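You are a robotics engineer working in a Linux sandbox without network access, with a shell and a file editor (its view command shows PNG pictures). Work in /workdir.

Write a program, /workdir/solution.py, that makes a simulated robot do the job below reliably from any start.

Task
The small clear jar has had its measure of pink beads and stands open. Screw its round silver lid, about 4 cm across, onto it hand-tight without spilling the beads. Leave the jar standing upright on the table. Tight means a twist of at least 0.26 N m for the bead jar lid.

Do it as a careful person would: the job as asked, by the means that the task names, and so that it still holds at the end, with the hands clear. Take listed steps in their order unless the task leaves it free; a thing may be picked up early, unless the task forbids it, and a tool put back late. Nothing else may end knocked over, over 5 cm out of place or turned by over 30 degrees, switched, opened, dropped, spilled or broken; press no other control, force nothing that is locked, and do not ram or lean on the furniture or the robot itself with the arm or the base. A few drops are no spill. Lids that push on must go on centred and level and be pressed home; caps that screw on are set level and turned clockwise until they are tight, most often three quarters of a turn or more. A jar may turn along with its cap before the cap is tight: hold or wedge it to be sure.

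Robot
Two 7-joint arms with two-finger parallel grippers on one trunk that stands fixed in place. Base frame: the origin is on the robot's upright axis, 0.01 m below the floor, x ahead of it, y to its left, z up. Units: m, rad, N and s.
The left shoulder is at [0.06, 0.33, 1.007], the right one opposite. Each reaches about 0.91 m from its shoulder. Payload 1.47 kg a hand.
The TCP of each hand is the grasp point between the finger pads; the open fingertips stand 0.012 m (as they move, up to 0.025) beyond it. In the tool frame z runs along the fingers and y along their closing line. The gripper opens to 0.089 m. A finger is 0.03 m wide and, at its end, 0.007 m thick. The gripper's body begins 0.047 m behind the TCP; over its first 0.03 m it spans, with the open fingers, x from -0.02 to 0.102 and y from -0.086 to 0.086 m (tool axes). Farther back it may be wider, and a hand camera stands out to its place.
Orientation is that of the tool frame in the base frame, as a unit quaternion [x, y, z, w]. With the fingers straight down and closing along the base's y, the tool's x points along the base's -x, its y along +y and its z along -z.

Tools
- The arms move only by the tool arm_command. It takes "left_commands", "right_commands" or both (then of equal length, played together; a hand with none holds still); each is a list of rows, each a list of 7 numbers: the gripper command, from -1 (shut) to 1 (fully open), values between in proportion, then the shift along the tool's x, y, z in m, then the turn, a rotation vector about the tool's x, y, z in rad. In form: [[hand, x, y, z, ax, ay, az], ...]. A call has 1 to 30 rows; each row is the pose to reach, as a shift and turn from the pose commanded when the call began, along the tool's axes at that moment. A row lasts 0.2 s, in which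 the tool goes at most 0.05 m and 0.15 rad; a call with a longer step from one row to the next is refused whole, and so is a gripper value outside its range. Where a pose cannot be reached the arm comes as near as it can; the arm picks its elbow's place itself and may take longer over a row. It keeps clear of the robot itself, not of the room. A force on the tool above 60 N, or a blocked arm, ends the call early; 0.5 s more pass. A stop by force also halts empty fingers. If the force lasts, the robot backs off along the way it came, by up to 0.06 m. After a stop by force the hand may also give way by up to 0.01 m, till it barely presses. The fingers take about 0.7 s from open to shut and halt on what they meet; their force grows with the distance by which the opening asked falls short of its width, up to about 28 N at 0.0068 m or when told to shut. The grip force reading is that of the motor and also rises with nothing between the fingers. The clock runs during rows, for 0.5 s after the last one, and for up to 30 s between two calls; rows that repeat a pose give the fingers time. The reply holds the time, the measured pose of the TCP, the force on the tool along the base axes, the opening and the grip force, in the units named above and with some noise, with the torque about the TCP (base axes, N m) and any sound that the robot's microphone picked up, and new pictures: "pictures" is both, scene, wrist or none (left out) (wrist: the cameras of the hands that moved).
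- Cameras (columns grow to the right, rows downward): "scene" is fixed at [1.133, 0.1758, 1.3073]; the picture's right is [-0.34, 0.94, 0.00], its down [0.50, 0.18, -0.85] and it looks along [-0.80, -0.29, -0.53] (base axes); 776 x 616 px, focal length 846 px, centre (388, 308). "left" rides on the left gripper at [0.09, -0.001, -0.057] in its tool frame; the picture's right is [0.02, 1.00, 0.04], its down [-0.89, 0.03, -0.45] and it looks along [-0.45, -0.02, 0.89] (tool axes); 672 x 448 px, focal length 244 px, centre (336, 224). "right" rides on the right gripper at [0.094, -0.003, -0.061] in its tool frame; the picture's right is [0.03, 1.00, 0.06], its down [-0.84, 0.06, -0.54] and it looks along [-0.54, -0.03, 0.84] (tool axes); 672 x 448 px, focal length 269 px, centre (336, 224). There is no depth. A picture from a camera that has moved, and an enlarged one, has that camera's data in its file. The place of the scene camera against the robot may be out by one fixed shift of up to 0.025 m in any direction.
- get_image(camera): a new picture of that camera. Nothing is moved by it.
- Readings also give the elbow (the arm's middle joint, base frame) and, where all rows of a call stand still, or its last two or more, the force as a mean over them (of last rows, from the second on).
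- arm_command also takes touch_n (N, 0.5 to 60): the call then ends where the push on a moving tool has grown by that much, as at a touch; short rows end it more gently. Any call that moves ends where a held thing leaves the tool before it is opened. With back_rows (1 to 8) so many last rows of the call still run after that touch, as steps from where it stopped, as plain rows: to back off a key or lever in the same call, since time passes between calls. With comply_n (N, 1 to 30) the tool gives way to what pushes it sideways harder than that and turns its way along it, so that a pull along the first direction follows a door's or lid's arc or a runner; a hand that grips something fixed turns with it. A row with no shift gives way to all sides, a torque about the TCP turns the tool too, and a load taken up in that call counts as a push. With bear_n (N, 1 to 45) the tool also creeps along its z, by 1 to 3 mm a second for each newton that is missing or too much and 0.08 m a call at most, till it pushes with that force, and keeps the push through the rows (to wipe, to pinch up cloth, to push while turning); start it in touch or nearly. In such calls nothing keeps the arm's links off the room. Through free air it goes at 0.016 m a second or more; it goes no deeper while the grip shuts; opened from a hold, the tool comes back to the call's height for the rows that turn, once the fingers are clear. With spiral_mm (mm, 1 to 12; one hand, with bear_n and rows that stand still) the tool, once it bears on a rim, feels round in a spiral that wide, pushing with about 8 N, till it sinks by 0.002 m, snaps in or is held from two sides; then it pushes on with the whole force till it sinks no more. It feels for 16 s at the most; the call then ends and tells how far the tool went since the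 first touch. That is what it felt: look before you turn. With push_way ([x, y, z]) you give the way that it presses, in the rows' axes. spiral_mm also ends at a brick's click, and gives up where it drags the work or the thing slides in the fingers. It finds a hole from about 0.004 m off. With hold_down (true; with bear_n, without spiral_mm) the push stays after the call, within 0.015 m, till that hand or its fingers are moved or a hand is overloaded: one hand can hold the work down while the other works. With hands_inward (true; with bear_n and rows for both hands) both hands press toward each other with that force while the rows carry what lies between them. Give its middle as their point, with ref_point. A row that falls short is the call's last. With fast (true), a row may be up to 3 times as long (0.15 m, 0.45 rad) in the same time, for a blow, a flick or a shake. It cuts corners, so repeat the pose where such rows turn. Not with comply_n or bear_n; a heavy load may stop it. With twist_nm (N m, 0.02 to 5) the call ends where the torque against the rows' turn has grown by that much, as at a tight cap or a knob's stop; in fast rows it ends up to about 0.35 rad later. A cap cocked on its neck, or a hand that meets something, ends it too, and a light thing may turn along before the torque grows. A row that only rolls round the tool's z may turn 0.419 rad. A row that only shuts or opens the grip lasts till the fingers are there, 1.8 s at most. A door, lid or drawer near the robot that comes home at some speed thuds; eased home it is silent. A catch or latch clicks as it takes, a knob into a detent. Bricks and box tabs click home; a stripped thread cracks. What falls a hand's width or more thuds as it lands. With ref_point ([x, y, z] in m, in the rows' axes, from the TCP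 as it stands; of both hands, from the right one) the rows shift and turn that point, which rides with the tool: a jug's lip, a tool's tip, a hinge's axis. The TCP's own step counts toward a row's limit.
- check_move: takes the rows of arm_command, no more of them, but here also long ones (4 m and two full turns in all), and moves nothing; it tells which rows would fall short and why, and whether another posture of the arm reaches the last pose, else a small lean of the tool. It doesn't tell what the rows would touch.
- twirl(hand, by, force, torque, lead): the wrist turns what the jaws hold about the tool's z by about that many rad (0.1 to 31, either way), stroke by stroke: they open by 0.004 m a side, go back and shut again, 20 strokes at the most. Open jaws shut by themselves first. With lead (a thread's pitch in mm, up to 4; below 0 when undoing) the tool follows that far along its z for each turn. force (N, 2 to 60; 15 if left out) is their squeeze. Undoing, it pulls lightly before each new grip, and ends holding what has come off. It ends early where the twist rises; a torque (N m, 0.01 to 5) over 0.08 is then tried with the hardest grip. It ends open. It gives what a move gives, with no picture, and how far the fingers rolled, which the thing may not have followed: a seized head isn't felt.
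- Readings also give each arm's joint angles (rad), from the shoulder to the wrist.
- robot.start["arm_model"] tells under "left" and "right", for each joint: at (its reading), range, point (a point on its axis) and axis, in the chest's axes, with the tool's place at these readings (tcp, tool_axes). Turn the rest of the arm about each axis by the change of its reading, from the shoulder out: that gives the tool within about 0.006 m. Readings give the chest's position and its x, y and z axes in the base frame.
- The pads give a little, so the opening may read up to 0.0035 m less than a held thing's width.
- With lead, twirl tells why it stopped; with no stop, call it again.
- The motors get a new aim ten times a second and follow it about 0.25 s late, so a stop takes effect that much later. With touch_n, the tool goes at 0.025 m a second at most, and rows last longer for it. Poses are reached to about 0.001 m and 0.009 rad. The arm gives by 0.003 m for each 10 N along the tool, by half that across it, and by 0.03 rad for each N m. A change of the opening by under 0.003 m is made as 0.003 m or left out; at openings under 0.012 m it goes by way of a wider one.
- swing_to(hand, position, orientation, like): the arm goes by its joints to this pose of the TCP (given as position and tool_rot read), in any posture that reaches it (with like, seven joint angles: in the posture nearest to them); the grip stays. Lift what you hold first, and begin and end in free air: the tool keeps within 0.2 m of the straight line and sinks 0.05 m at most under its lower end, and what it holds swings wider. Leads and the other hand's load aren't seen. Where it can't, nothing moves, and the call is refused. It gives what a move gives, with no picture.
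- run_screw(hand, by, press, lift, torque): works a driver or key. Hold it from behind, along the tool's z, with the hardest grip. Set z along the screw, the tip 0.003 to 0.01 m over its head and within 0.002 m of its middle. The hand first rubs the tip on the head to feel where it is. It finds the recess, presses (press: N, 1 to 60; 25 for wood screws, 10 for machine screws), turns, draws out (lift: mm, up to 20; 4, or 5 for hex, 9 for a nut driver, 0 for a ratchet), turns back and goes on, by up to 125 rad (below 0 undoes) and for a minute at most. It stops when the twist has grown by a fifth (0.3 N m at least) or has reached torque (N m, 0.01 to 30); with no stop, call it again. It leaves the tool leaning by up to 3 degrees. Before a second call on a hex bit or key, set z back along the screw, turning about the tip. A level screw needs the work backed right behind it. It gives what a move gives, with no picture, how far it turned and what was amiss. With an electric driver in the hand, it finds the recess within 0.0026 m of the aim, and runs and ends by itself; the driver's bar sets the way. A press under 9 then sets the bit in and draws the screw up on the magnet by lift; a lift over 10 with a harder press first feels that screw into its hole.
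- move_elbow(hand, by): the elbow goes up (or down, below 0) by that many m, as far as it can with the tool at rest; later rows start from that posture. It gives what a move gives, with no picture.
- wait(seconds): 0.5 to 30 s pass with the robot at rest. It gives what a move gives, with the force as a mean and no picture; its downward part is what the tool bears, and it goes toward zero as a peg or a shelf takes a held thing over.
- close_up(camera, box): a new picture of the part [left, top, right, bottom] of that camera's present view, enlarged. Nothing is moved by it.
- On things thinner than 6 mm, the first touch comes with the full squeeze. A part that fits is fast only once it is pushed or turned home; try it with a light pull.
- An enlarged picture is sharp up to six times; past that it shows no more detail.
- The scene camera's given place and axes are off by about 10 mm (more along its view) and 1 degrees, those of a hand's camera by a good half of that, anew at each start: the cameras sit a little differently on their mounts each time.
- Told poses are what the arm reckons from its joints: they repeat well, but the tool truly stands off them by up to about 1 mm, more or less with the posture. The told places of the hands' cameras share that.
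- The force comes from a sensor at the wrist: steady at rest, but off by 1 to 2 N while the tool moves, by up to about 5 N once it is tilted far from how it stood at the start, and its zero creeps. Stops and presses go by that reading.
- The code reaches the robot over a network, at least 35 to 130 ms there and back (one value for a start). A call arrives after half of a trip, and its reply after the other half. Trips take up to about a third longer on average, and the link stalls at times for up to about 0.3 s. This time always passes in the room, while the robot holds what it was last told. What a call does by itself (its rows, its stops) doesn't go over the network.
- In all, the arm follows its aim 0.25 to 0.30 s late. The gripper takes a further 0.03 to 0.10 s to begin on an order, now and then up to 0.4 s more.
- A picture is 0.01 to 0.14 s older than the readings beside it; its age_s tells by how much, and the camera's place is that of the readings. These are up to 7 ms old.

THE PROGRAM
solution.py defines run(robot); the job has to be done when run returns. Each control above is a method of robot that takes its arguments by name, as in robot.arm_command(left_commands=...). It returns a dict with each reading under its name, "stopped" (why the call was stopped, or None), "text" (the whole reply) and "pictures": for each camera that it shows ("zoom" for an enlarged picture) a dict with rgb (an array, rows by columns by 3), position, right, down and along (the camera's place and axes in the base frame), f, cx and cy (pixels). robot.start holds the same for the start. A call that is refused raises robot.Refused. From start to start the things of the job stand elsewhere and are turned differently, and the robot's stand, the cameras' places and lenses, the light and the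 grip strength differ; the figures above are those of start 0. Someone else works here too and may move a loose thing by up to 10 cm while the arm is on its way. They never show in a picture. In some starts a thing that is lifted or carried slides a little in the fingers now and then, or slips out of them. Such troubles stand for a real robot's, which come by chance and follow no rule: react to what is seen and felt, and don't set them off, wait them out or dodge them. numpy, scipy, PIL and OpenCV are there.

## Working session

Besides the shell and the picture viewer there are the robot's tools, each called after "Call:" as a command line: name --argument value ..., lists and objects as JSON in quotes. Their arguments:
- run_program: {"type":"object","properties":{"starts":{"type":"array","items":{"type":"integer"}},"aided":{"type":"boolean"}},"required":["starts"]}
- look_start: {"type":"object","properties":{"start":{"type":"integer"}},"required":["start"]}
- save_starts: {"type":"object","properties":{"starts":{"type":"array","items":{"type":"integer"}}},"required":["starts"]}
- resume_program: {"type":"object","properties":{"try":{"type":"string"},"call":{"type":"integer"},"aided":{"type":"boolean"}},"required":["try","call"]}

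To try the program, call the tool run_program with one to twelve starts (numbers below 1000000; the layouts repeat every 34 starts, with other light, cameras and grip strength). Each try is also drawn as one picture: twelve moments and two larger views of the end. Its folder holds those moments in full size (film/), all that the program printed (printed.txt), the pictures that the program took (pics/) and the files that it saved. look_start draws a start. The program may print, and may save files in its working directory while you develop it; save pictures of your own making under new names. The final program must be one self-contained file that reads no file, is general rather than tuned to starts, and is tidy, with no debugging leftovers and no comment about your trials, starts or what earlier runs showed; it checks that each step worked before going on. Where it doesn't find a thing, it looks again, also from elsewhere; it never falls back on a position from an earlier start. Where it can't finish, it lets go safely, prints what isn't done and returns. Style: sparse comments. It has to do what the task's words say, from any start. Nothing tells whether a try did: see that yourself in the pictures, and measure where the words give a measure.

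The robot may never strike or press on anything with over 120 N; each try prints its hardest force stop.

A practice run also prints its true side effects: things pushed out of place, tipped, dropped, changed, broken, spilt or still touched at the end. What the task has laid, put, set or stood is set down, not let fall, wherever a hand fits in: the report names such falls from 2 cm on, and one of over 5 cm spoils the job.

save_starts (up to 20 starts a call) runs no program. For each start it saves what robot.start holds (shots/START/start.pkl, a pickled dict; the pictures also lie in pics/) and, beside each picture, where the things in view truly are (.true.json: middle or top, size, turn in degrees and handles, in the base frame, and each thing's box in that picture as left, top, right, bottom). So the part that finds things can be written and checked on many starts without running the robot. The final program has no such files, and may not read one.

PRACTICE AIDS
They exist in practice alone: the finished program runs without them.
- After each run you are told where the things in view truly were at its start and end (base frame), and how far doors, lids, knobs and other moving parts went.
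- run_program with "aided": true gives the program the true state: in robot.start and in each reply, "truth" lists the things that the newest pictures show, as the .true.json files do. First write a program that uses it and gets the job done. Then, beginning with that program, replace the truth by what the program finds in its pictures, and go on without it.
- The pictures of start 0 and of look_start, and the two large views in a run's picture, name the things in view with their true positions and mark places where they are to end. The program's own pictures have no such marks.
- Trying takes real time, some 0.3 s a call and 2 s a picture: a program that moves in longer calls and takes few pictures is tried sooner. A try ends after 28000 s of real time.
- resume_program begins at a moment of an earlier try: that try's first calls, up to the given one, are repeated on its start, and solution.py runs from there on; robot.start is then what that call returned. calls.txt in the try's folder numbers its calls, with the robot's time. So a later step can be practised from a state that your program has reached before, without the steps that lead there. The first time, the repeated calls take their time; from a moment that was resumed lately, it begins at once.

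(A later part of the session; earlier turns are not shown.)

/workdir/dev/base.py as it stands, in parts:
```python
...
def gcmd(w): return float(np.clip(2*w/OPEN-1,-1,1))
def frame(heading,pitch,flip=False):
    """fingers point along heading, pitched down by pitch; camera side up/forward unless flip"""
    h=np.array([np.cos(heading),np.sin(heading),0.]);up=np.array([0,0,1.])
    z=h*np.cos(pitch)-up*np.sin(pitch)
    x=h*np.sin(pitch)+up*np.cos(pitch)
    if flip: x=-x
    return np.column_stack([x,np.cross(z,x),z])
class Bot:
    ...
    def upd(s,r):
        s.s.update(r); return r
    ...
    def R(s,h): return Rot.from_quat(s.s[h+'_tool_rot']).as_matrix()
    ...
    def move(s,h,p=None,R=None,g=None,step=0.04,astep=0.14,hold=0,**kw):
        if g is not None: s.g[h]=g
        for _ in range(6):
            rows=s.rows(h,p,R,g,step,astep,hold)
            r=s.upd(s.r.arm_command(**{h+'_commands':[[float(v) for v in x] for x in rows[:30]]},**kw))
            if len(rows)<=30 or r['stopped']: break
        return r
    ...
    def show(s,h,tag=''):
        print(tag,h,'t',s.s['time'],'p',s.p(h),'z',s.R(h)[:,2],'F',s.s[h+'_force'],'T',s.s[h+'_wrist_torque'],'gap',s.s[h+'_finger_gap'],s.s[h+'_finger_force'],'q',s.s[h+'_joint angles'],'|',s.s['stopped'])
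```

Call:
run_program --starts '[31]' --aided true

```text
start 31: the program ran to its end; ended at 38 s after 22 calls; force stops 0; side effects: bead jar is still touched; bead jar/cap is still touched; picture: runs/004_start31/film.png
truly, at the start (base frame, m): bead jar middle [0.544, 0.037, 0.789], turned 58.0 degrees; bead jar lid middle [0.645, -0.005, 0.765], turned -95.0 degrees
truly, at the end (base frame, m): bead jar middle [0.544, 0.037, 0.789], turned 58.0 degrees; bead jar lid middle [0.545, 0.038, 0.834], turned -49.0 degrees; striped card cover middle [0.914, -0.029, 0.779], turned to 20.8 degrees (shut 0.0, open 110.0); striped card middle [0.913, -0.032, 0.763], turned -93.0 degrees; cutting mat middle [0.94, 0.139, 0.761], turned -95.0 degrees
truly, parts that move: striped card cover turns from 0 (shut) to 110 (open) degrees: 20.8 at the start, 20.8 to 20.8 on the way, 20.8 at the end; kraft greeting card cover turns from 0 (shut) to 110 (open) degrees: 50 at the start, 50 to 50 on the way, 50 at the end; blank kraft card cover turns from 0 (shut) to 110 (open) degrees: 23.4 at the start, 23.4 to 23.4 on the way, 23.4 at the end; blank cream card cover turns from 0 (shut) to 110 (open) degrees: 23.3 at the start, 23.3 to 23.3 on the way, 23.3 at the end
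-1.    ] F [0.2, 0.1, 0.4] T [-0.01, 0.02, 0.01] gap 0.0404 27.3 q [0.876, 0.908, -0.688, 1.012, 0.529, 1.377, -0.136] | None
aside left t 15.3 p [0.5996 0.2493 0.9101] z [-0.0059 -0.001  -1.    ] F [0.1, -0.3, 0.0] T [0.03, 0.01, 0.0] gap 0.0404 27.9 q [1.023, 0.529, -1.042, 1.792, 0.504, 1.122, 0.159] | None
 right t 18.0 p [ 0.4504 -0.1997  1.0006] z [-0.0028 -0.0002 -1.    ] F [-0.1, 0.5, -0.1] T [-0.08, -0.02, 0.0] gap 0.0888 0.1 q [0.794, -0.236, -0.433, 2.168, -0.105, 1.192, -1.337] | None
 right t 21.6 p [0.4884 0.0157 0.8801] z [ 0.4749  0.1756 -0.8623] F [0.3, 0.3, -0.2] T [-0.03, 0.02, -0.02] gap 0.0888 0.1 q [0.927, 0.169, -0.267, 2.304, -0.606, 0.206, 0.894] | None
 right t 24.2 p [0.4872 0.0162 0.8192] z [ 0.8117  0.2926 -0.5055] F [0.1, 0.5, 0.3] T [-0.05, 0.04, -0.06] gap 0.0888 0.1 q [1.99, 1.403, -1.37, 2.471, -0.443, -0.796, 1.73] | None
 right t 27.3 p [0.4866 0.018  0.7891] z [ 0.9415  0.337  -0.    ] F [-0.4, 0.8, 0.2] T [-0.01, 0.04, -0.12] gap 0.0888 0.0 q [1.871, 1.614, -0.799, 2.22, 0.984, -0.997, 0.89] | None
 right t 29.9 p [0.5322 0.0326 0.7874] z [ 0.9385  0.3454 -0.    ] F [-0.4, 0.5, -0.1] T [0.0, 0.01, -0.07] gap 0.0888 0.0 q [1.765, 1.67, -0.876, 2.082, 0.908, -0.958, 0.902] | None
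held right t 31.7 p [0.5321 0.0325 0.7875] z [ 0.9385  0.3454 -0.    ] F [-0.4, 0.5, -0.3] T [-0.01, -0.02, -0.08] gap 0.0472 28.5 q [1.765, 1.67, -0.876, 2.084, 0.908, -0.958, 0.902] | None
[{'name': 'bead jar', 'centre': [0.544, 0.037, 0.789], 'size': [0.048, 0.048, 0.058], 'yaw': 58.0, 'tilt': 0, 'foot_top_z': [0.76, 0.818]}, {'name': 'bead jar lid', 'centre': [0.6, 0.25, 0.887], 'size': [0.04, 0.04, 0.011], 'yaw': -49.0, 'tilt': 0, 'foot_top_z': [0.882, 0.893]}]
above left t 33.6 p [0.5724 0.0472 0.9297] z [-0.0043  0.0013 -1.    ] F [-0.3, 0.6, -0.5] T [-0.1, -0.05, 0.0] gap 0.0404 27.1 q [1.218, 0.609, -0.937, 1.571, 0.513, 1.229, 0.538] | None
every row is in reach
hover left t 37.5 p [0.5441 0.0373 0.8572] z [ 0.0082 -0.0006 -1.    ] F [-0.3, 0.2, 0.1] T [-0.03, -0.05, 0.0] gap 0.0404 27.8 q [1.302, 0.632, -0.911, 1.772, 0.578, 1.021, 0.522] | None
[{'name': 'bead jar', 'centre': [0.544, 0.037, 0.789], 'size': [0.048, 0.048, 0.058], 'yaw': 58.0, 'tilt': 0, 'foot_top_z': [0.76, 0.818]}, {'name': 'bead jar lid', 'centre': [0.545, 0.038, 0.834], 'size': [0.04, 0.04, 0.011], 'yaw': -49.0, 'tilt': 0, 'foot_top_z': [0.829, 0.84]}]
0 1 every row is in reach
0 -1 every row is in reach
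0.021 1 every row is in reach
0.021 -1 every row is in reach
```

View /workdir/runs/004_start31/film.png

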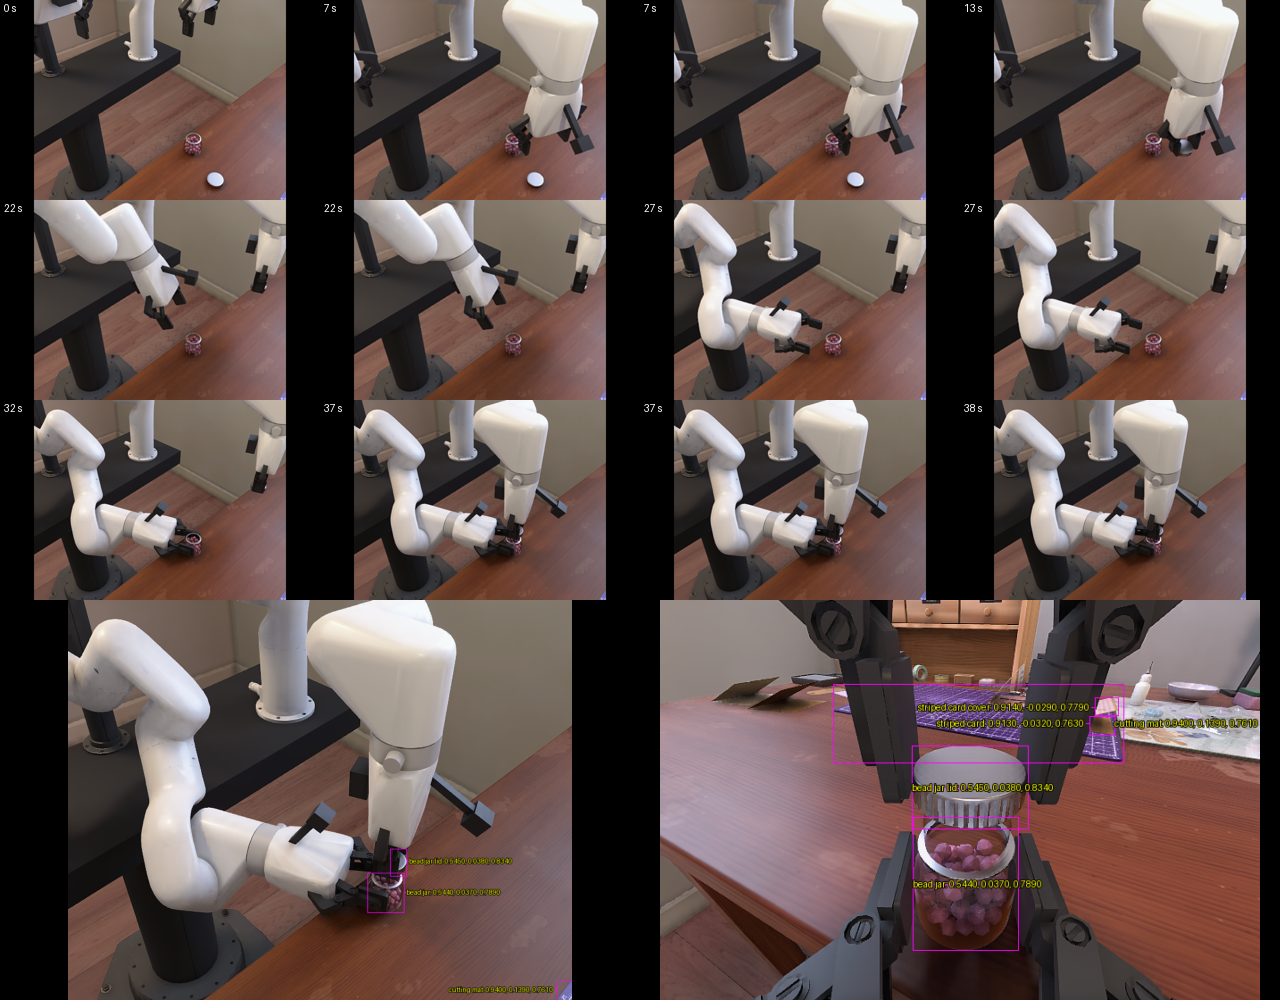

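```bash
cd /workdir; head -5 runs/004_start31/printed.txt; ls runs/004_start31/pics/*.png; cat > dev/sheet.py <<'E'
import sys,glob,cv2,numpy as np,os
out=sys.argv[1];cols=int(sys.argv[2]);W=int(sys.argv[3]);fs=sys.argv[4:]
ims=[]
for f in fs:
    im=cv2.imread(f);im=cv2.resize(im,(W,int(im.shape[0]*W/im.shape[1])),interpolation=cv2.INTER_AREA)
    p=f.split('/');cv2.putText(im,(p[1][-9:] if len(p)>2 else '')+' '+os.path.basename(f)[:-4],(3,14),0,0.45,(0,255,0),1);ims.append(im)
h=max(i.shape[0] for i in ims);rows=(len(ims)+cols-1)//cols
M=np.zeros((rows*h,cols*W,3),np.uint8)
for k,im in enumerate(ims): M[k//cols*h:k//cols*h+im.shape[0],k%cols*W:k%cols*W+W]=im
cv2.imwrite(out,M)
E
python3 dev/sheet.py dev/s.png 3 560 $(ls runs/004_start31/pics/*.png | grep -v -e 000_ -e scene)
```

```text
over lid left t 7.2 p [ 0.6438 -0.006   0.9107] z [ 0.0054 -0.0033 -1.    ] F [-0.3, 0.1, 0.0] T [-0.01, -0.04, -0.01] gap 0.0888 0.1 q [0.873, 0.89, -0.665, 1.031, 0.513, 1.365, -0.14] | None
over lid left t 8.6 p [ 0.6455 -0.0044  0.8091] z [-0.0004 -0.002  -1.    ] F [0.0, 0.4, -0.5] T [-0.04, 0.01, 0.0] gap 0.06 0.1 q [0.892, 0.995, -0.642, 1.157, 0.579, 1.164, -0.182] | None
at lid left t 9.9 p [ 0.6448 -0.0048  0.7876] z [ 0.0015 -0.0024 -1.    ] F [-0.2, -0.2, 0.0] T [0.04, -0.03, 0.0] gap 0.06 0.0 q [0.888, 1.019, -0.627, 1.173, 0.588, 1.122, -0.187] | None
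grip left t 11.7 p [ 0.6445 -0.005   0.788 ] z [-0.0004 -0.002  -1.    ] F [-0.2, 0.6, -0.2] T [-0.06, -0.03, 0.0] gap 0.0404 27.7 q [0.888, 1.018, -0.623, 1.173, 0.585, 1.121, -0.194] | None
lift left t 13.3 p [ 0.6455 -0.0055  0.9093] z [ 0.0052  0.005  -1.    ] F [0.2, 0.1, 0.4] T [-0.01, 0.02, 0.01] gap 0.0404 27.3 q [0.876, 0.908, -0.688, 1.012, 0.529, 1.377, -0.136] | None
runs/004_start31/pics/000_left.png
runs/004_start31/pics/000_right.png
runs/004_start31/pics/000_scene.png
runs/004_start31/pics/003_left.png
runs/004_start31/pics/005_left.png
runs/004_start31/pics/007_left.png
runs/004_start31/pics/008_left.png
runs/004_start31/pics/012_right.png
runs/004_start31/pics/015_right.png
runs/004_start31/pics/018_right.png
runs/004_start31/pics/018_scene.png
runs/004_start31/pics/019_left.png
runs/004_start31/pics/021_left.png
runs/004_start31/pics/021_scene.png
runs/004_start31/pics/026_zoom.png
```

View /workdir/dev/s.png

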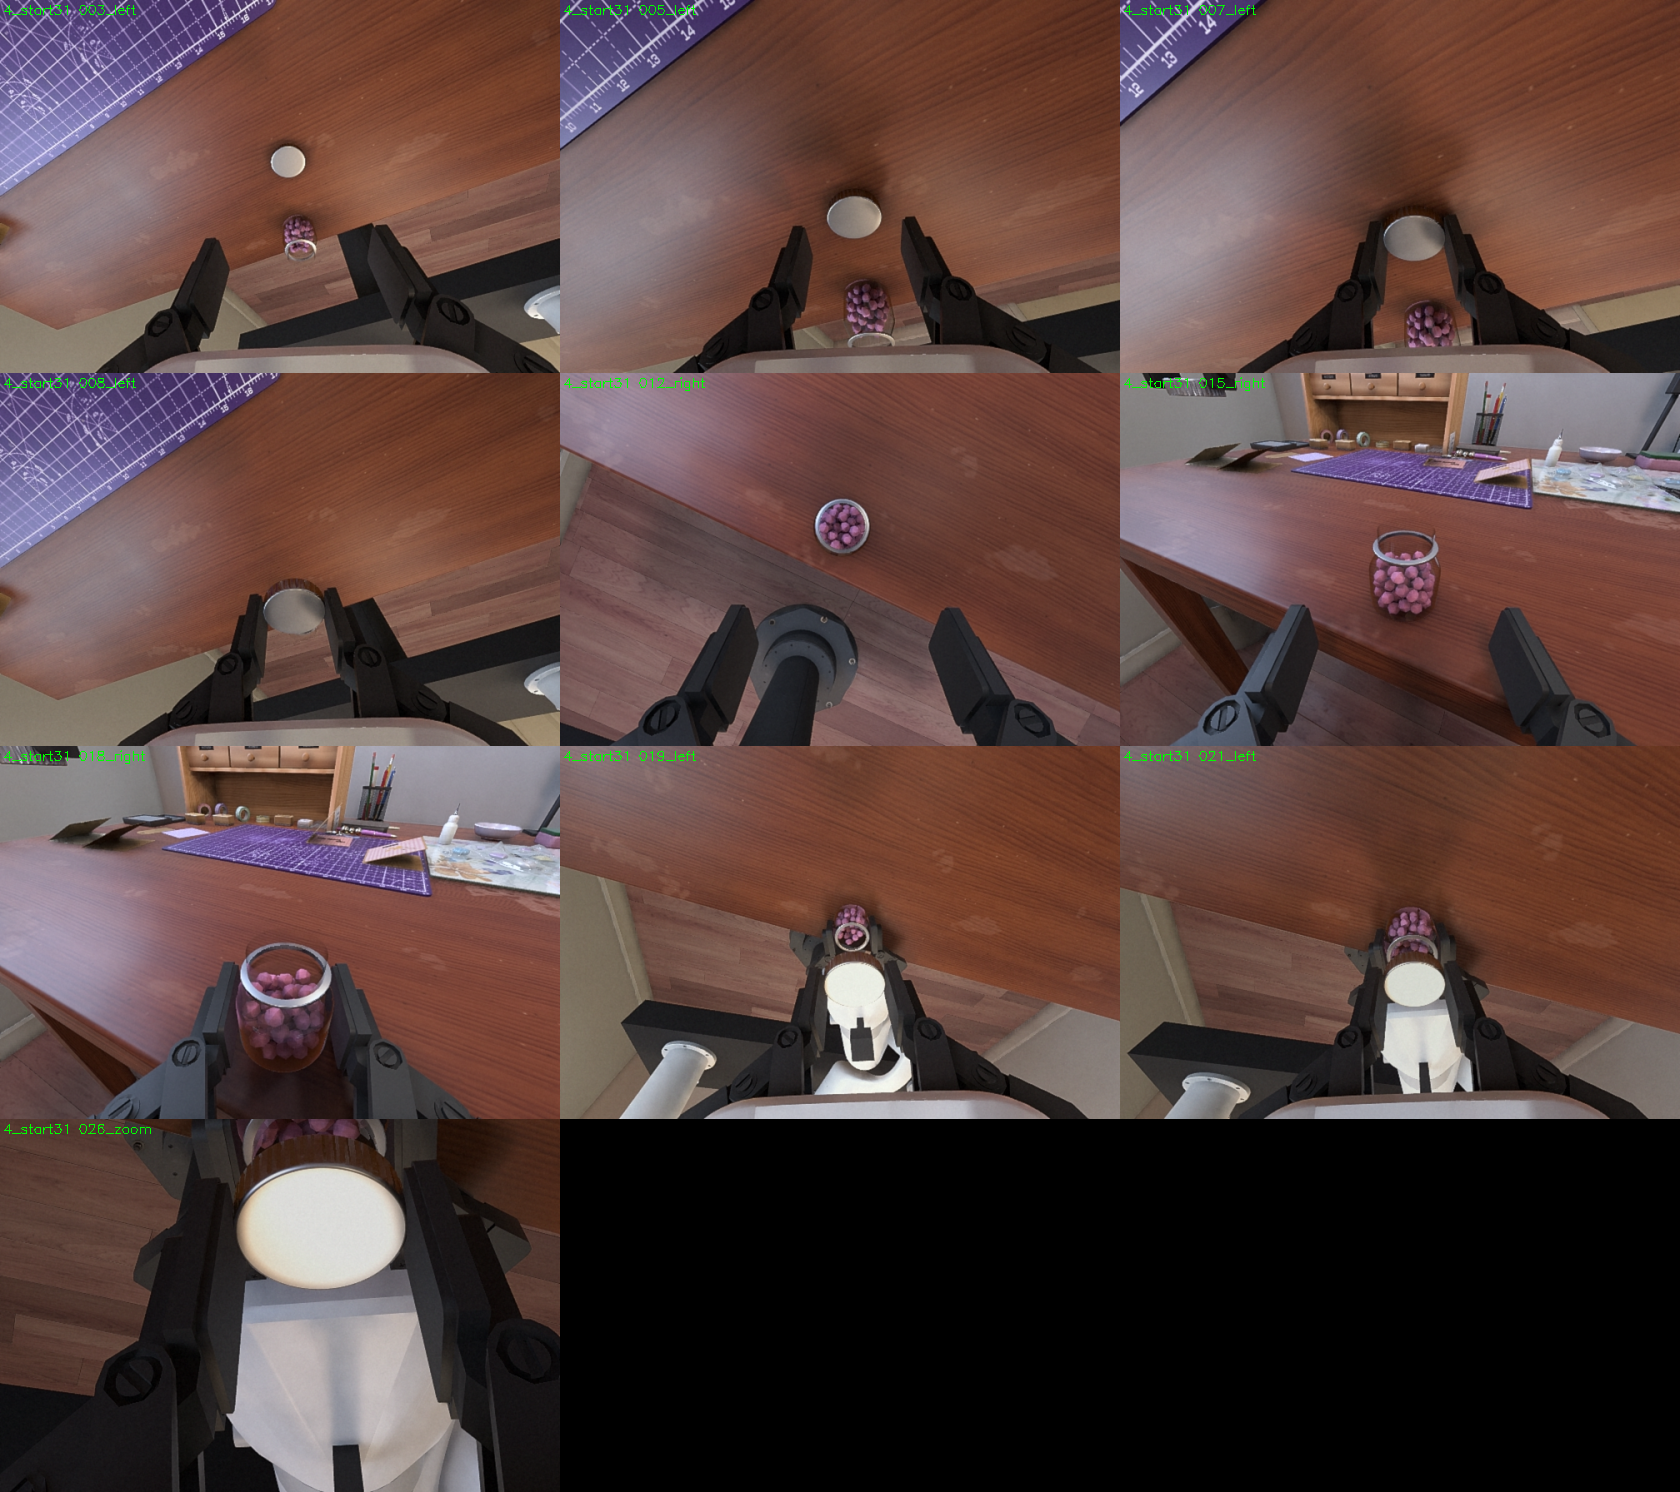

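```bash
cd /workdir; tail -8 runs/004_start31/calls.txt; cat > dev/e3.py <<'E'
def run(robot):
    b=Bot(robot); d=np.radians
    def st(tag,r=None):
        s=b.s;R=b.R('left')
        print(tag,'p',b.p('left'),'yaw %.1f'%np.degrees(np.arctan2(R[1,0],R[0,0])),'F',s['left_force'],'T',s['left_wrist_torque'],'g',s['left_finger_gap'],'RT',s['right_wrist_torque'][2],(s['stopped'] or '')[:110],[k for k in r if 'sound' in k] if r else '')
    def tr():
        r=robot.get_image(camera='right')
        print([(t['name'],t['centre'],t['yaw'],t['tilt'],{k:v for k,v in t.items() if k not in('name','centre','yaw','tilt','size','box')}) for t in r['truth'] if 'jar' in t['name']])
    r=b.move('left',b.p('left')-[0,0,0.025],step=0.001,touch_n=3); st('touch',r); tr()
    robot.close_up(camera='right',box=[216,170,456,330])
    r=b.upd(robot.arm_command(left_commands=[[-1,0,0,0,0,0,-d(10*k)] for k in range(1,6)],bear_n=5)); st('back',r); tr()
    for stroke in range(6):
        for k in range(4):
            r=b.upd(robot.arm_command(left_commands=[[-1,0,0,0,0,0,d(5*k)] for k in range(1,6)],bear_n=5,twist_nm=0.4)); st('turn',r)
            if r['stopped']: break
        tr()
        if r['stopped']: print(r['text'][-500:]); break
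        g=gcmd(0.05)
        b.move('left',g=g)
        r=b.upd(robot.arm_command(left_commands=[[g,0,0,0,0,0,-d(20*k)] for k in range(1,6)])); st('return',r)
        r=b.move('left',g=-1); st('grip',r)
    r=b.upd(robot.wait(seconds=1)); st('wait',r)
    robot.close_up(camera='right',box=[216,170,456,330])
E
cat dev/base.py dev/e3.py > solution.py
```

```text
15 33.6 s arm_command
16 33.7 s check_move
17 37.5 s arm_command
18 37.6 s check_move
19 37.7 s check_move
20 37.7 s check_move
21 37.8 s check_move
22 37.9 s close_up
```

Call:
resume_program --try "004_start31" --call 17 --aided true

```text
start 31: the program ran to its end; ended at 68 s after 25 calls; force stops 0; side effects: bead jar is still touched; picture: runs/005_start31/film.png
truly, at the start (base frame, m): bead jar middle [0.544, 0.037, 0.789], turned 58.0 degrees; bead jar lid middle [0.645, -0.005, 0.765], turned -95.0 degrees
truly, at the end (base frame, m): bead jar middle [0.544, 0.037, 0.789], turned 58.0 degrees; bead jar lid middle [0.51, 0.024, 0.78], turned 93.0 degrees; yellow bloom sticker middle [0.901, -0.04, 0.784], turned -95.0 degrees; striped card cover middle [0.914, -0.029, 0.779], turned to 20.8 degrees (shut 0.0, open 110.0); striped card middle [0.913, -0.032, 0.763], turned -93.0 degrees; word sticker middle [0.943, -0.026, 0.778], turned -91.0 degrees; cutting mat middle [0.94, 0.139, 0.761], turned -95.0 degrees
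truly, parts that move: striped card cover turns from 0 (shut) to 110 (open) degrees: 20.8 at the start, 20.8 to 20.8 on the way, 20.8 at the end; kraft greeting card cover turns from 0 (shut) to 110 (open) degrees: 50 at the start, 50 to 50 on the way, 50 at the end; blank kraft card cover turns from 0 (shut) to 110 (open) degrees: 23.4 at the start, 23.4 to 23.4 on the way, 23.4 at the end; blank cream card cover turns from 0 (shut) to 110 (open) degrees: 23.3 at the start, 23.3 to 23.3 on the way, 23.3 at the end
 0.0356 0.8461] yaw 45.2 F [-1.8, -0.5, 5.0] T [0.05, 0.07, 0.04] g 0.0404 RT -0.1  []
turn p [0.5439 0.0356 0.8461] yaw 20.0 F [-1.8, -0.6, 5.3] T [0.02, 0.03, 0.03] g 0.0404 RT -0.11  []
turn p [0.5443 0.0353 0.8461] yaw -5.0 F [-2.3, -0.9, 5.4] T [0.06, 0.01, 0.04] g 0.0404 RT -0.1  []
turn p [0.5442 0.0347 0.8461] yaw -29.5 F [-0.6, -1.9, 4.6] T [0.03, 0.09, 0.04] g 0.0404 RT -0.12  []
[('bead jar', [0.544, 0.037, 0.789], 58.0, 0, {'foot_top_z': [0.76, 0.818]}), ('bead jar lid', [0.545, 0.035, 0.823], -99.0, 0, {'foot_top_z': [0.818, 0.829]})]
return p [0.544  0.0367 0.8426] yaw 70.3 F [0.1, 0.2, -0.1] T [-0.02, 0.01, -0.02] g 0.0504 RT -0.08  []
grip p [0.5445 0.0366 0.8431] yaw 70.0 F [-0.2, -0.2, 0.2] T [0.02, -0.01, -0.01] g 0.0412 RT -0.07  []
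turn p [0.5451 0.0344 0.842 ] yaw 45.0 F [0.9, -3.0, 5.0] T [-0.13, -0.03, 0.02] g 0.0412 RT -0.05  []
turn p [0.5435 0.0331 0.8419] yaw 20.0 F [-2.1, -3.6, 4.9] T [-0.17, 0.07, 0.03] g 0.0412 RT -0.07  []
turn p [0.5425 0.033  0.8417] yaw -5.0 F [-4.4, -3.6, 6.1] T [-0.06, 0.2, 0.05] g 0.0412 RT -0.08  []
turn p [0.5423 0.0337 0.8425] yaw -30.0 F [-4.9, -1.9, 5.5] T [0.02, 0.16, 0.06] g 0.0412 RT -0.07  []
[('bead jar', [0.545, 0.038, 0.789], 58.0, 0, {'foot_top_z': [0.76, 0.818]}), ('bead jar lid', [0.539, 0.036, 0.821], 152.0, 27, {'foot_top_z': [0.803, 0.838]})]
return p [0.5442 0.0369 0.84  ] yaw 70.2 F [-0.2, 0.2, -0.2] T [-0.05, -0.02, 0.0] g 0.05 RT -0.07  []
grip p [0.5448 0.0369 0.8413] yaw 70.2 F [-0.6, 0.5, 3.6] T [-0.06, 0.07, -0.01] g 0.0 RT -0.03  []
turn p [0.5452 0.0364 0.8413] yaw 65.7 F [-0.6, 0.5, 0.3] T [-0.02, -0.03, 0.0] g 0.0 RT -0.06 stopped in row 3 (left hand): the held thing left the tool; the commanded pose is now the measured one []
[('bead jar', [0.544, 0.037, 0.789], 58.0, 0, {'foot_top_z': [0.76, 0.818]}), ('bead jar lid', [0.51, 0.024, 0.78], 93.0, 63, {'foot_top_z': [0.753, 0.806]})]
ght_force: [-0.4, 0.4, -0.1]
right_wrist_torque: [0.03, 0.01, -0.06]
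right_finger_gap: 0.0472
right_finger_force: 27.7
right_joint angles: [1.765, 1.669, -0.876, 2.084, 0.908, -0.96, 0.902]
right_elbow: [0.044, -0.0392, 0.9449]
left joints allow a turn about the tool's z of: [4.887, -1.92]
chest position: [-0.0001, -0.0001, 1.0072]
chest axes: [[1.0, 0.0, 0.0], [0.0, 1.0, 0.0], [0.0, 0.0, 1.0]]
stopped in row 3 (left hand): the held thing left the tool; the commanded pose is now the measured one
wait p [0.5454 0.0363 0.8414] yaw 65.6 F [-0.3, 0.3, -0.4] T [-0.03, -0.02, 0.0] g 0.0 RT -0.06  []
```

```bash
cd /workdir; head -5 runs/005_start31/printed.txt; python3 dev/sheet.py dev/s.png 2 672 $(ls runs/005_start31/pics/*zoom.png)
```

```text
touch p [0.5448 0.0375 0.8459] yaw 20.0 F [0.0, -0.1, 0.2] T [0.01, -0.01, -0.01] g 0.0404 RT -0.06 stopped in row 15 (left hand): the force on the tool changed by as much as was asked; the commanded pose now l []
[('bead jar', [0.544, 0.037, 0.789], 58.0, 0, {'foot_top_z': [0.76, 0.818]}), ('bead jar lid', [0.546, 0.038, 0.823], -49.0, 0, {'foot_top_z': [0.818, 0.829]})]
back p [0.5457 0.0381 0.846 ] yaw 69.8 F [0.4, 1.8, 5.0] T [0.03, 0.04, -0.03] g 0.0404 RT -0.04  []
[('bead jar', [0.544, 0.037, 0.789], 58.0, 0, {'foot_top_z': [0.76, 0.818]}), ('bead jar lid', [0.547, 0.039, 0.823], 1.0, 0, {'foot_top_z': [0.818, 0.829]})]
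turn p [0.5443 0.0356 0.8461] yaw 45.2 F [-1.8, -0.5, 5.0] T [0.05, 0.07, 0.04] g 0.0404 RT -0.1  []
```

View /workdir/dev/s.png

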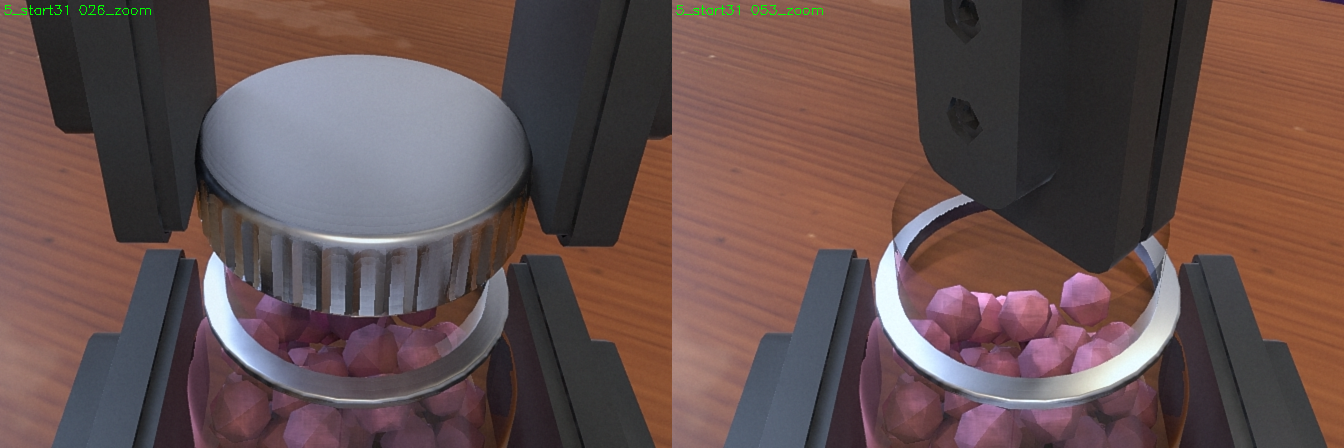

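```bash
cd /workdir; python3 - <<'E'
s=open('dev/e3.py').read()
s=s.replace("""    robot.close_up(camera='right',box=[216,170,456,330])
    r=b.upd(robot.arm_command(left_commands=[[-1,0,0,0,0,0,-d(10*k)]""","""    r=b.upd(robot.arm_command(left_commands=[[-1,0,0,0,0,0,0]]*5,bear_n=8,spiral_mm=4)); st('spiral',r); print(r['text'].split('chest axes')[1]); tr()
    robot.close_up(camera='right',box=[216,170,456,330])
    r=b.upd(robot.arm_command(left_commands=[[-1,0,0,0,0,0,-d(10*k)]""").replace("print(r['text'][-500:])","print(r['text'].split('chest axes')[1])")
open('dev/e3.py','w').write(s)
E
cat dev/base.py dev/e3.py > solution.py
```

```text
(no output)
```

Call:
resume_program --try "004_start31" --call 17 --aided true

```text
start 31: the program ran to its end; ended at 92 s after 30 calls; force stops 0; side effects: bead jar is still touched; bead jar/cap is still touched; picture: runs/006_start31/film.png
truly, at the start (base frame, m): bead jar middle [0.544, 0.037, 0.789], turned 58.0 degrees; bead jar lid middle [0.645, -0.005, 0.765], turned -95.0 degrees
truly, at the end (base frame, m): bead jar middle [0.543, 0.034, 0.789], turned 64.0 degrees; bead jar lid middle [0.543, 0.034, 0.816], turned 49.0 degrees; cutting mat middle [0.94, 0.139, 0.761], turned -95.0 degrees
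truly, parts that move: striped card cover turns from 0 (shut) to 110 (open) degrees: 20.8 at the start, 20.8 to 20.8 on the way, 20.8 at the end
 -34.0, 2, {'foot_top_z': [0.813, 0.825]})]
turn p [0.545  0.0373 0.841 ] yaw 44.8 F [2.7, 5.4, 4.5] T [0.04, -0.06, -0.01] g 0.04 RT -0.04  []
turn p [0.546  0.0355 0.8408] yaw 19.6 F [5.6, 2.5, 5.1] T [0.01, -0.09, 0.0] g 0.04 RT -0.01  []
turn p [0.5459 0.0328 0.8405] yaw -5.6 F [4.8, 0.0, 3.8] T [0.12, -0.24, 0.01] g 0.04 RT -0.03  []
turn p [0.5444 0.0309 0.84  ] yaw -30.9 F [3.9, -2.3, 3.9] T [0.19, -0.24, 0.0] g 0.04 RT 0.0  []
[('bead jar', [0.537, 0.037, 0.789], 69.0, 1, {'foot_top_z': [0.759, 0.818]}), ('bead jar lid', [0.537, 0.037, 0.818], -132.0, 1, {'foot_top_z': [0.812, 0.824]})]
return p [0.542  0.0331 0.8357] yaw 69.4 F [0.0, 0.2, -0.3] T [-0.02, 0.01, -0.01] g 0.05 RT -0.07  []
grip p [0.5407 0.0331 0.8362] yaw 69.3 F [-3.3, 0.9, 1.4] T [0.15, 0.12, 0.0] g 0.04 RT -0.13  []
turn p [0.541  0.0329 0.8359] yaw 44.2 F [-5.3, 2.3, 5.1] T [0.15, 0.12, 0.01] g 0.04 RT -0.15  []
turn p [0.5409 0.0327 0.8356] yaw 19.2 F [-3.5, 1.6, 4.4] T [0.15, -0.01, 0.0] g 0.04 RT -0.09  []
turn p [0.5412 0.0327 0.8353] yaw -5.4 F [-3.6, 0.5, 4.6] T [0.18, -0.06, 0.01] g 0.04 RT -0.08  []
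turn p [0.5413 0.0324 0.8351] yaw -30.5 F [-3.6, 2.1, 5.9] T [0.15, -0.16, 0.01] g 0.04 RT -0.06  []
[('bead jar', [0.542, 0.034, 0.789], 68.0, 1, {'foot_top_z': [0.759, 0.818]}), ('bead jar lid', [0.542, 0.033, 0.817], 127.0, 1, {'foot_top_z': [0.811, 0.822]})]
return p [0.5422 0.0328 0.8325] yaw 69.5 F [0.1, 0.1, 0.0] T [-0.02, 0.02, -0.01] g 0.05 RT -0.03  []
grip p [0.5406 0.0326 0.8327] yaw 69.3 F [-3.3, 1.0, 1.0] T [0.03, 0.12, -0.01] g 0.04 RT -0.06  []
turn p [0.541  0.0324 0.8324] yaw 44.6 F [-5.5, 1.9, 4.9] T [0.06, 0.09, 0.01] g 0.04 RT -0.04  []
turn p [0.5409 0.0326 0.8321] yaw 19.3 F [-4.1, 0.8, 4.1] T [0.09, 0.06, 0.02] g 0.04 RT -0.03  []
turn p [0.541  0.0326 0.8319] yaw -5.3 F [-4.7, 1.6, 6.3] T [0.02, -0.01, 0.11] g 0.04 RT -0.13  []
turn p [0.5418 0.0338 0.8319] yaw -8.6 F [1.1, 1.5, -0.2] T [-0.14, -0.01, -0.04] g 0.04 RT -0.04 stopped in row 3 (left hand): the torque grew by the amount asked; the commanded pose is now the measured one []
[('bead jar', [0.543, 0.034, 0.789], 64.0, 1, {'foot_top_z': [0.76, 0.818]}), ('bead jar lid', [0.543, 0.034, 0.816], 49.0, 1, {'foot_top_z': [0.81, 0.822]})]
: [[1.0, 0.0, 0.0], [0.0, 1.0, 0.0], [0.0, 0.0, 1.0]]
stopped in row 3 (left hand): the torque grew by the amount asked; the commanded pose is now the measured one
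wait p [0.5415 0.0336 0.8319] yaw -8.7 F [2.0, 2.0, -0.3] T [-0.14, -0.04, -0.05] g 0.04 RT -0.05  []
```

```bash
cd /workdir; head -9 runs/006_start31/printed.txt; python3 dev/sheet.py dev/s.png 2 672 $(ls runs/006_start31/pics/*zoom.png)
```

```text
touch p [0.5448 0.0375 0.8459] yaw 20.0 F [0.0, -0.1, 0.2] T [0.01, -0.01, -0.01] g 0.0404 RT -0.06 stopped in row 15 (left hand): the force on the tool changed by as much as was asked; the commanded pose now l []
[('bead jar', [0.544, 0.037, 0.789], 58.0, 0, {'foot_top_z': [0.76, 0.818]}), ('bead jar lid', [0.546, 0.038, 0.823], -49.0, 0, {'foot_top_z': [0.818, 0.829]})]
spiral p [0.5435 0.0346 0.8415] yaw 19.6 F [-1.0, 4.0, 7.2] T [-0.17, 0.02, -0.02] g 0.0404 RT -0.05  []
: [[1.0, 0.0, 0.0001], [0.0, 1.0, 0.0], [-0.0001, 0.0, 1.0]]
[('bead jar', [0.544, 0.036, 0.789], 59.0, 1, {'foot_top_z': [0.759, 0.818]}), ('bead jar lid', [0.544, 0.035, 0.819], -50.0, 1, {'foot_top_z': [0.813, 0.825]})]
back p [0.5427 0.0389 0.8417] yaw 67.5 F [-2.2, 9.4, 5.9] T [0.0, 0.0, -1.12] g 0.04 RT 0.9  []
[('bead jar', [0.54, 0.031, 0.789], 70.0, 2, {'foot_top_z': [0.759, 0.819]}), ('bead jar lid', [0.54, 0.031, 0.819], -34.0, 2, {'foot_top_z': [0.813, 0.825]})]
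turn p [0.545  0.0373 0.841 ] yaw 44.8 F [2.7, 5.4, 4.5] T [0.04, -0.06, -0.01] g 0.04 RT -0.04  []
turn p [0.546  0.0355 0.8408] yaw 19.6 F [5.6, 2.5, 5.1] T [0.01, -0.09, 0.0] g 0.04 RT -0.01  []
```

View /workdir/dev/s.png

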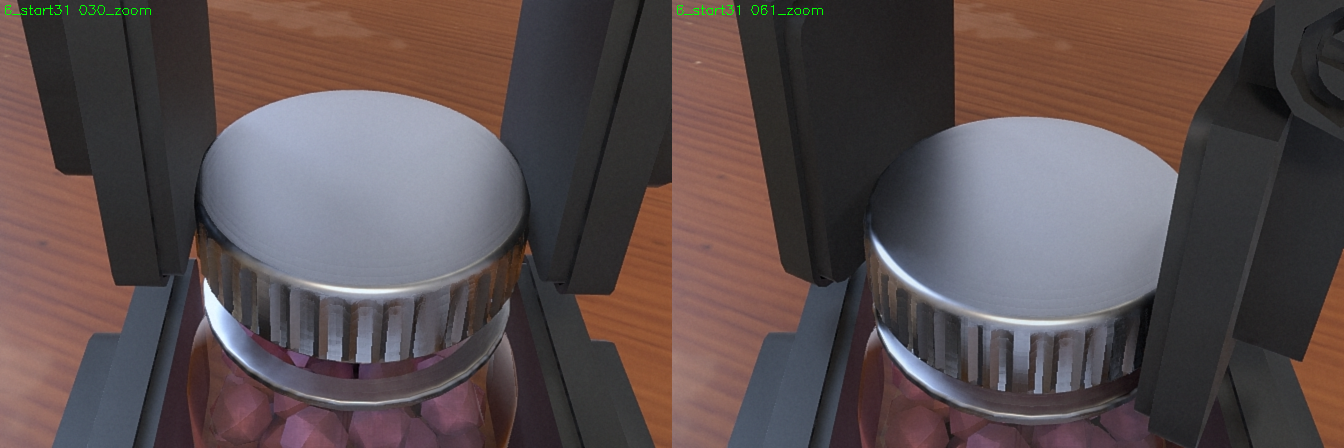

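```bash
cd /workdir; cat > dev/e4.py <<'E'
def run(robot):
    b=Bot(robot); d=np.radians
    log=[]
    def keep(tag,h,r):
        b.upd(r)
        pic=r['pictures'].get('zoom') or r['pictures'][h]
        log.append(dict(tag=tag,hand=h,pic=pic,p=b.p(h),R=b.R(h),gap=b.s[h+'_finger_gap'],truth=r.get('truth'),keys=list(r)))
    for h in ('left','right'):
        keep('start',h,robot.start)
        keep('fingers',h,robot.close_up(camera=h,box=[136,181,536,448]))
    b.move('left',[0.48,0.25,1.03],frame(d(-90),d(90)))
    b.move('right',[0.48,-0.25,1.03],frame(d(-90),d(90)));b.show('right')
    keep('survey','left',b.move('left',[0.5,0.17,1.02],frame(0,d(60)),pictures='wrist'));b.show('left')
    keep('survey','right',b.move('right',[0.5,-0.2,1.02],frame(0,d(60)),pictures='wrist'));b.show('right')
    T={t['name']:t for l in log for t in l['truth']}
    jar=np.array(T['bead jar']['centre']); zt=T['bead jar']['foot_top_z'][0]
    at=lambda p,h: np.array([p[0],p[1],zt+h])
    def zoom(tag,h,P,half=0.04):
        pic=[l for l in log if l['hand']==h and l['tag']=='start'][0]
        loc=b.R(h).T@(P-b.p(h)); W=pic['R']@loc+pic['p']; c=pic['pic']; v=W-c['position']; z=v@c['along']
        u=c['cx']+c['f']*(v@c['right'])/z; w=c['cy']+c['f']*(v@c['down'])/z; s=max(c['f']*half/z,38)
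        keep(tag,h,robot.close_up(camera=h,box=[int(max(0,u-1.5*s)),int(max(0,w-s)),int(min(672,u+1.5*s)),int(min(448,w+s))]))
    b.move('left',[0.45,0.35,1.02])
    hd=np.arctan2(jar[1]+0.33,jar[0]-0.06)
    for dh,pt,ht,roll in ((0,45,0.13,0),(0,45,0.12,40),(0,45,0.12,-40),(20,60,0.09,0),(0,30,0.1,0),(0,45,0.033,0)):
        R=frame(hd+d(dh),d(pt))@Rot.from_rotvec([0,0,d(roll)]).as_matrix()
        b.move('right',at(jar,ht),R,hold=2);b.show('right')
        zoom('jar','right',at(jar,0.045))
    b.move('right',at(jar,0.15));b.move('right',[0.45,-0.35,1.02])
    if 'bead jar lid' in T:
        lid=np.array(T['bead jar lid']['centre'])
        hd=np.arctan2(lid[1]-0.33,lid[0]-0.06)
        for dh,pt,ht,roll in ((0,75,0.12,0),(0,75,0.1,60),(0,75,0.1,-60),(0,45,0.09,0),(0,80,0.03,0)):
            R=frame(hd+d(dh),d(pt))@Rot.from_rotvec([0,0,d(roll)]).as_matrix()
            b.move('left',at(lid,ht),R,hold=2);b.show('left')
            zoom('lid','left',at(lid,0.011))
    pickle.dump(log,open('log.pkl','wb'))
    print(log[1]['keys'])
E
cat dev/base.py dev/e4.py > solution.py
cat > dev/fv.py <<'E'
import pickle,numpy as np,cv2
from scipy.spatial.transform import Rotation as Rot
def proj(c,P):
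    v=P-c['position'];z=v@c['along'];return np.stack([c['cx']+c['f']*(v@c['right'])/z,c['cy']+c['f']*(v@c['down'])/z],-1)
E
```

```text
(no output)
```

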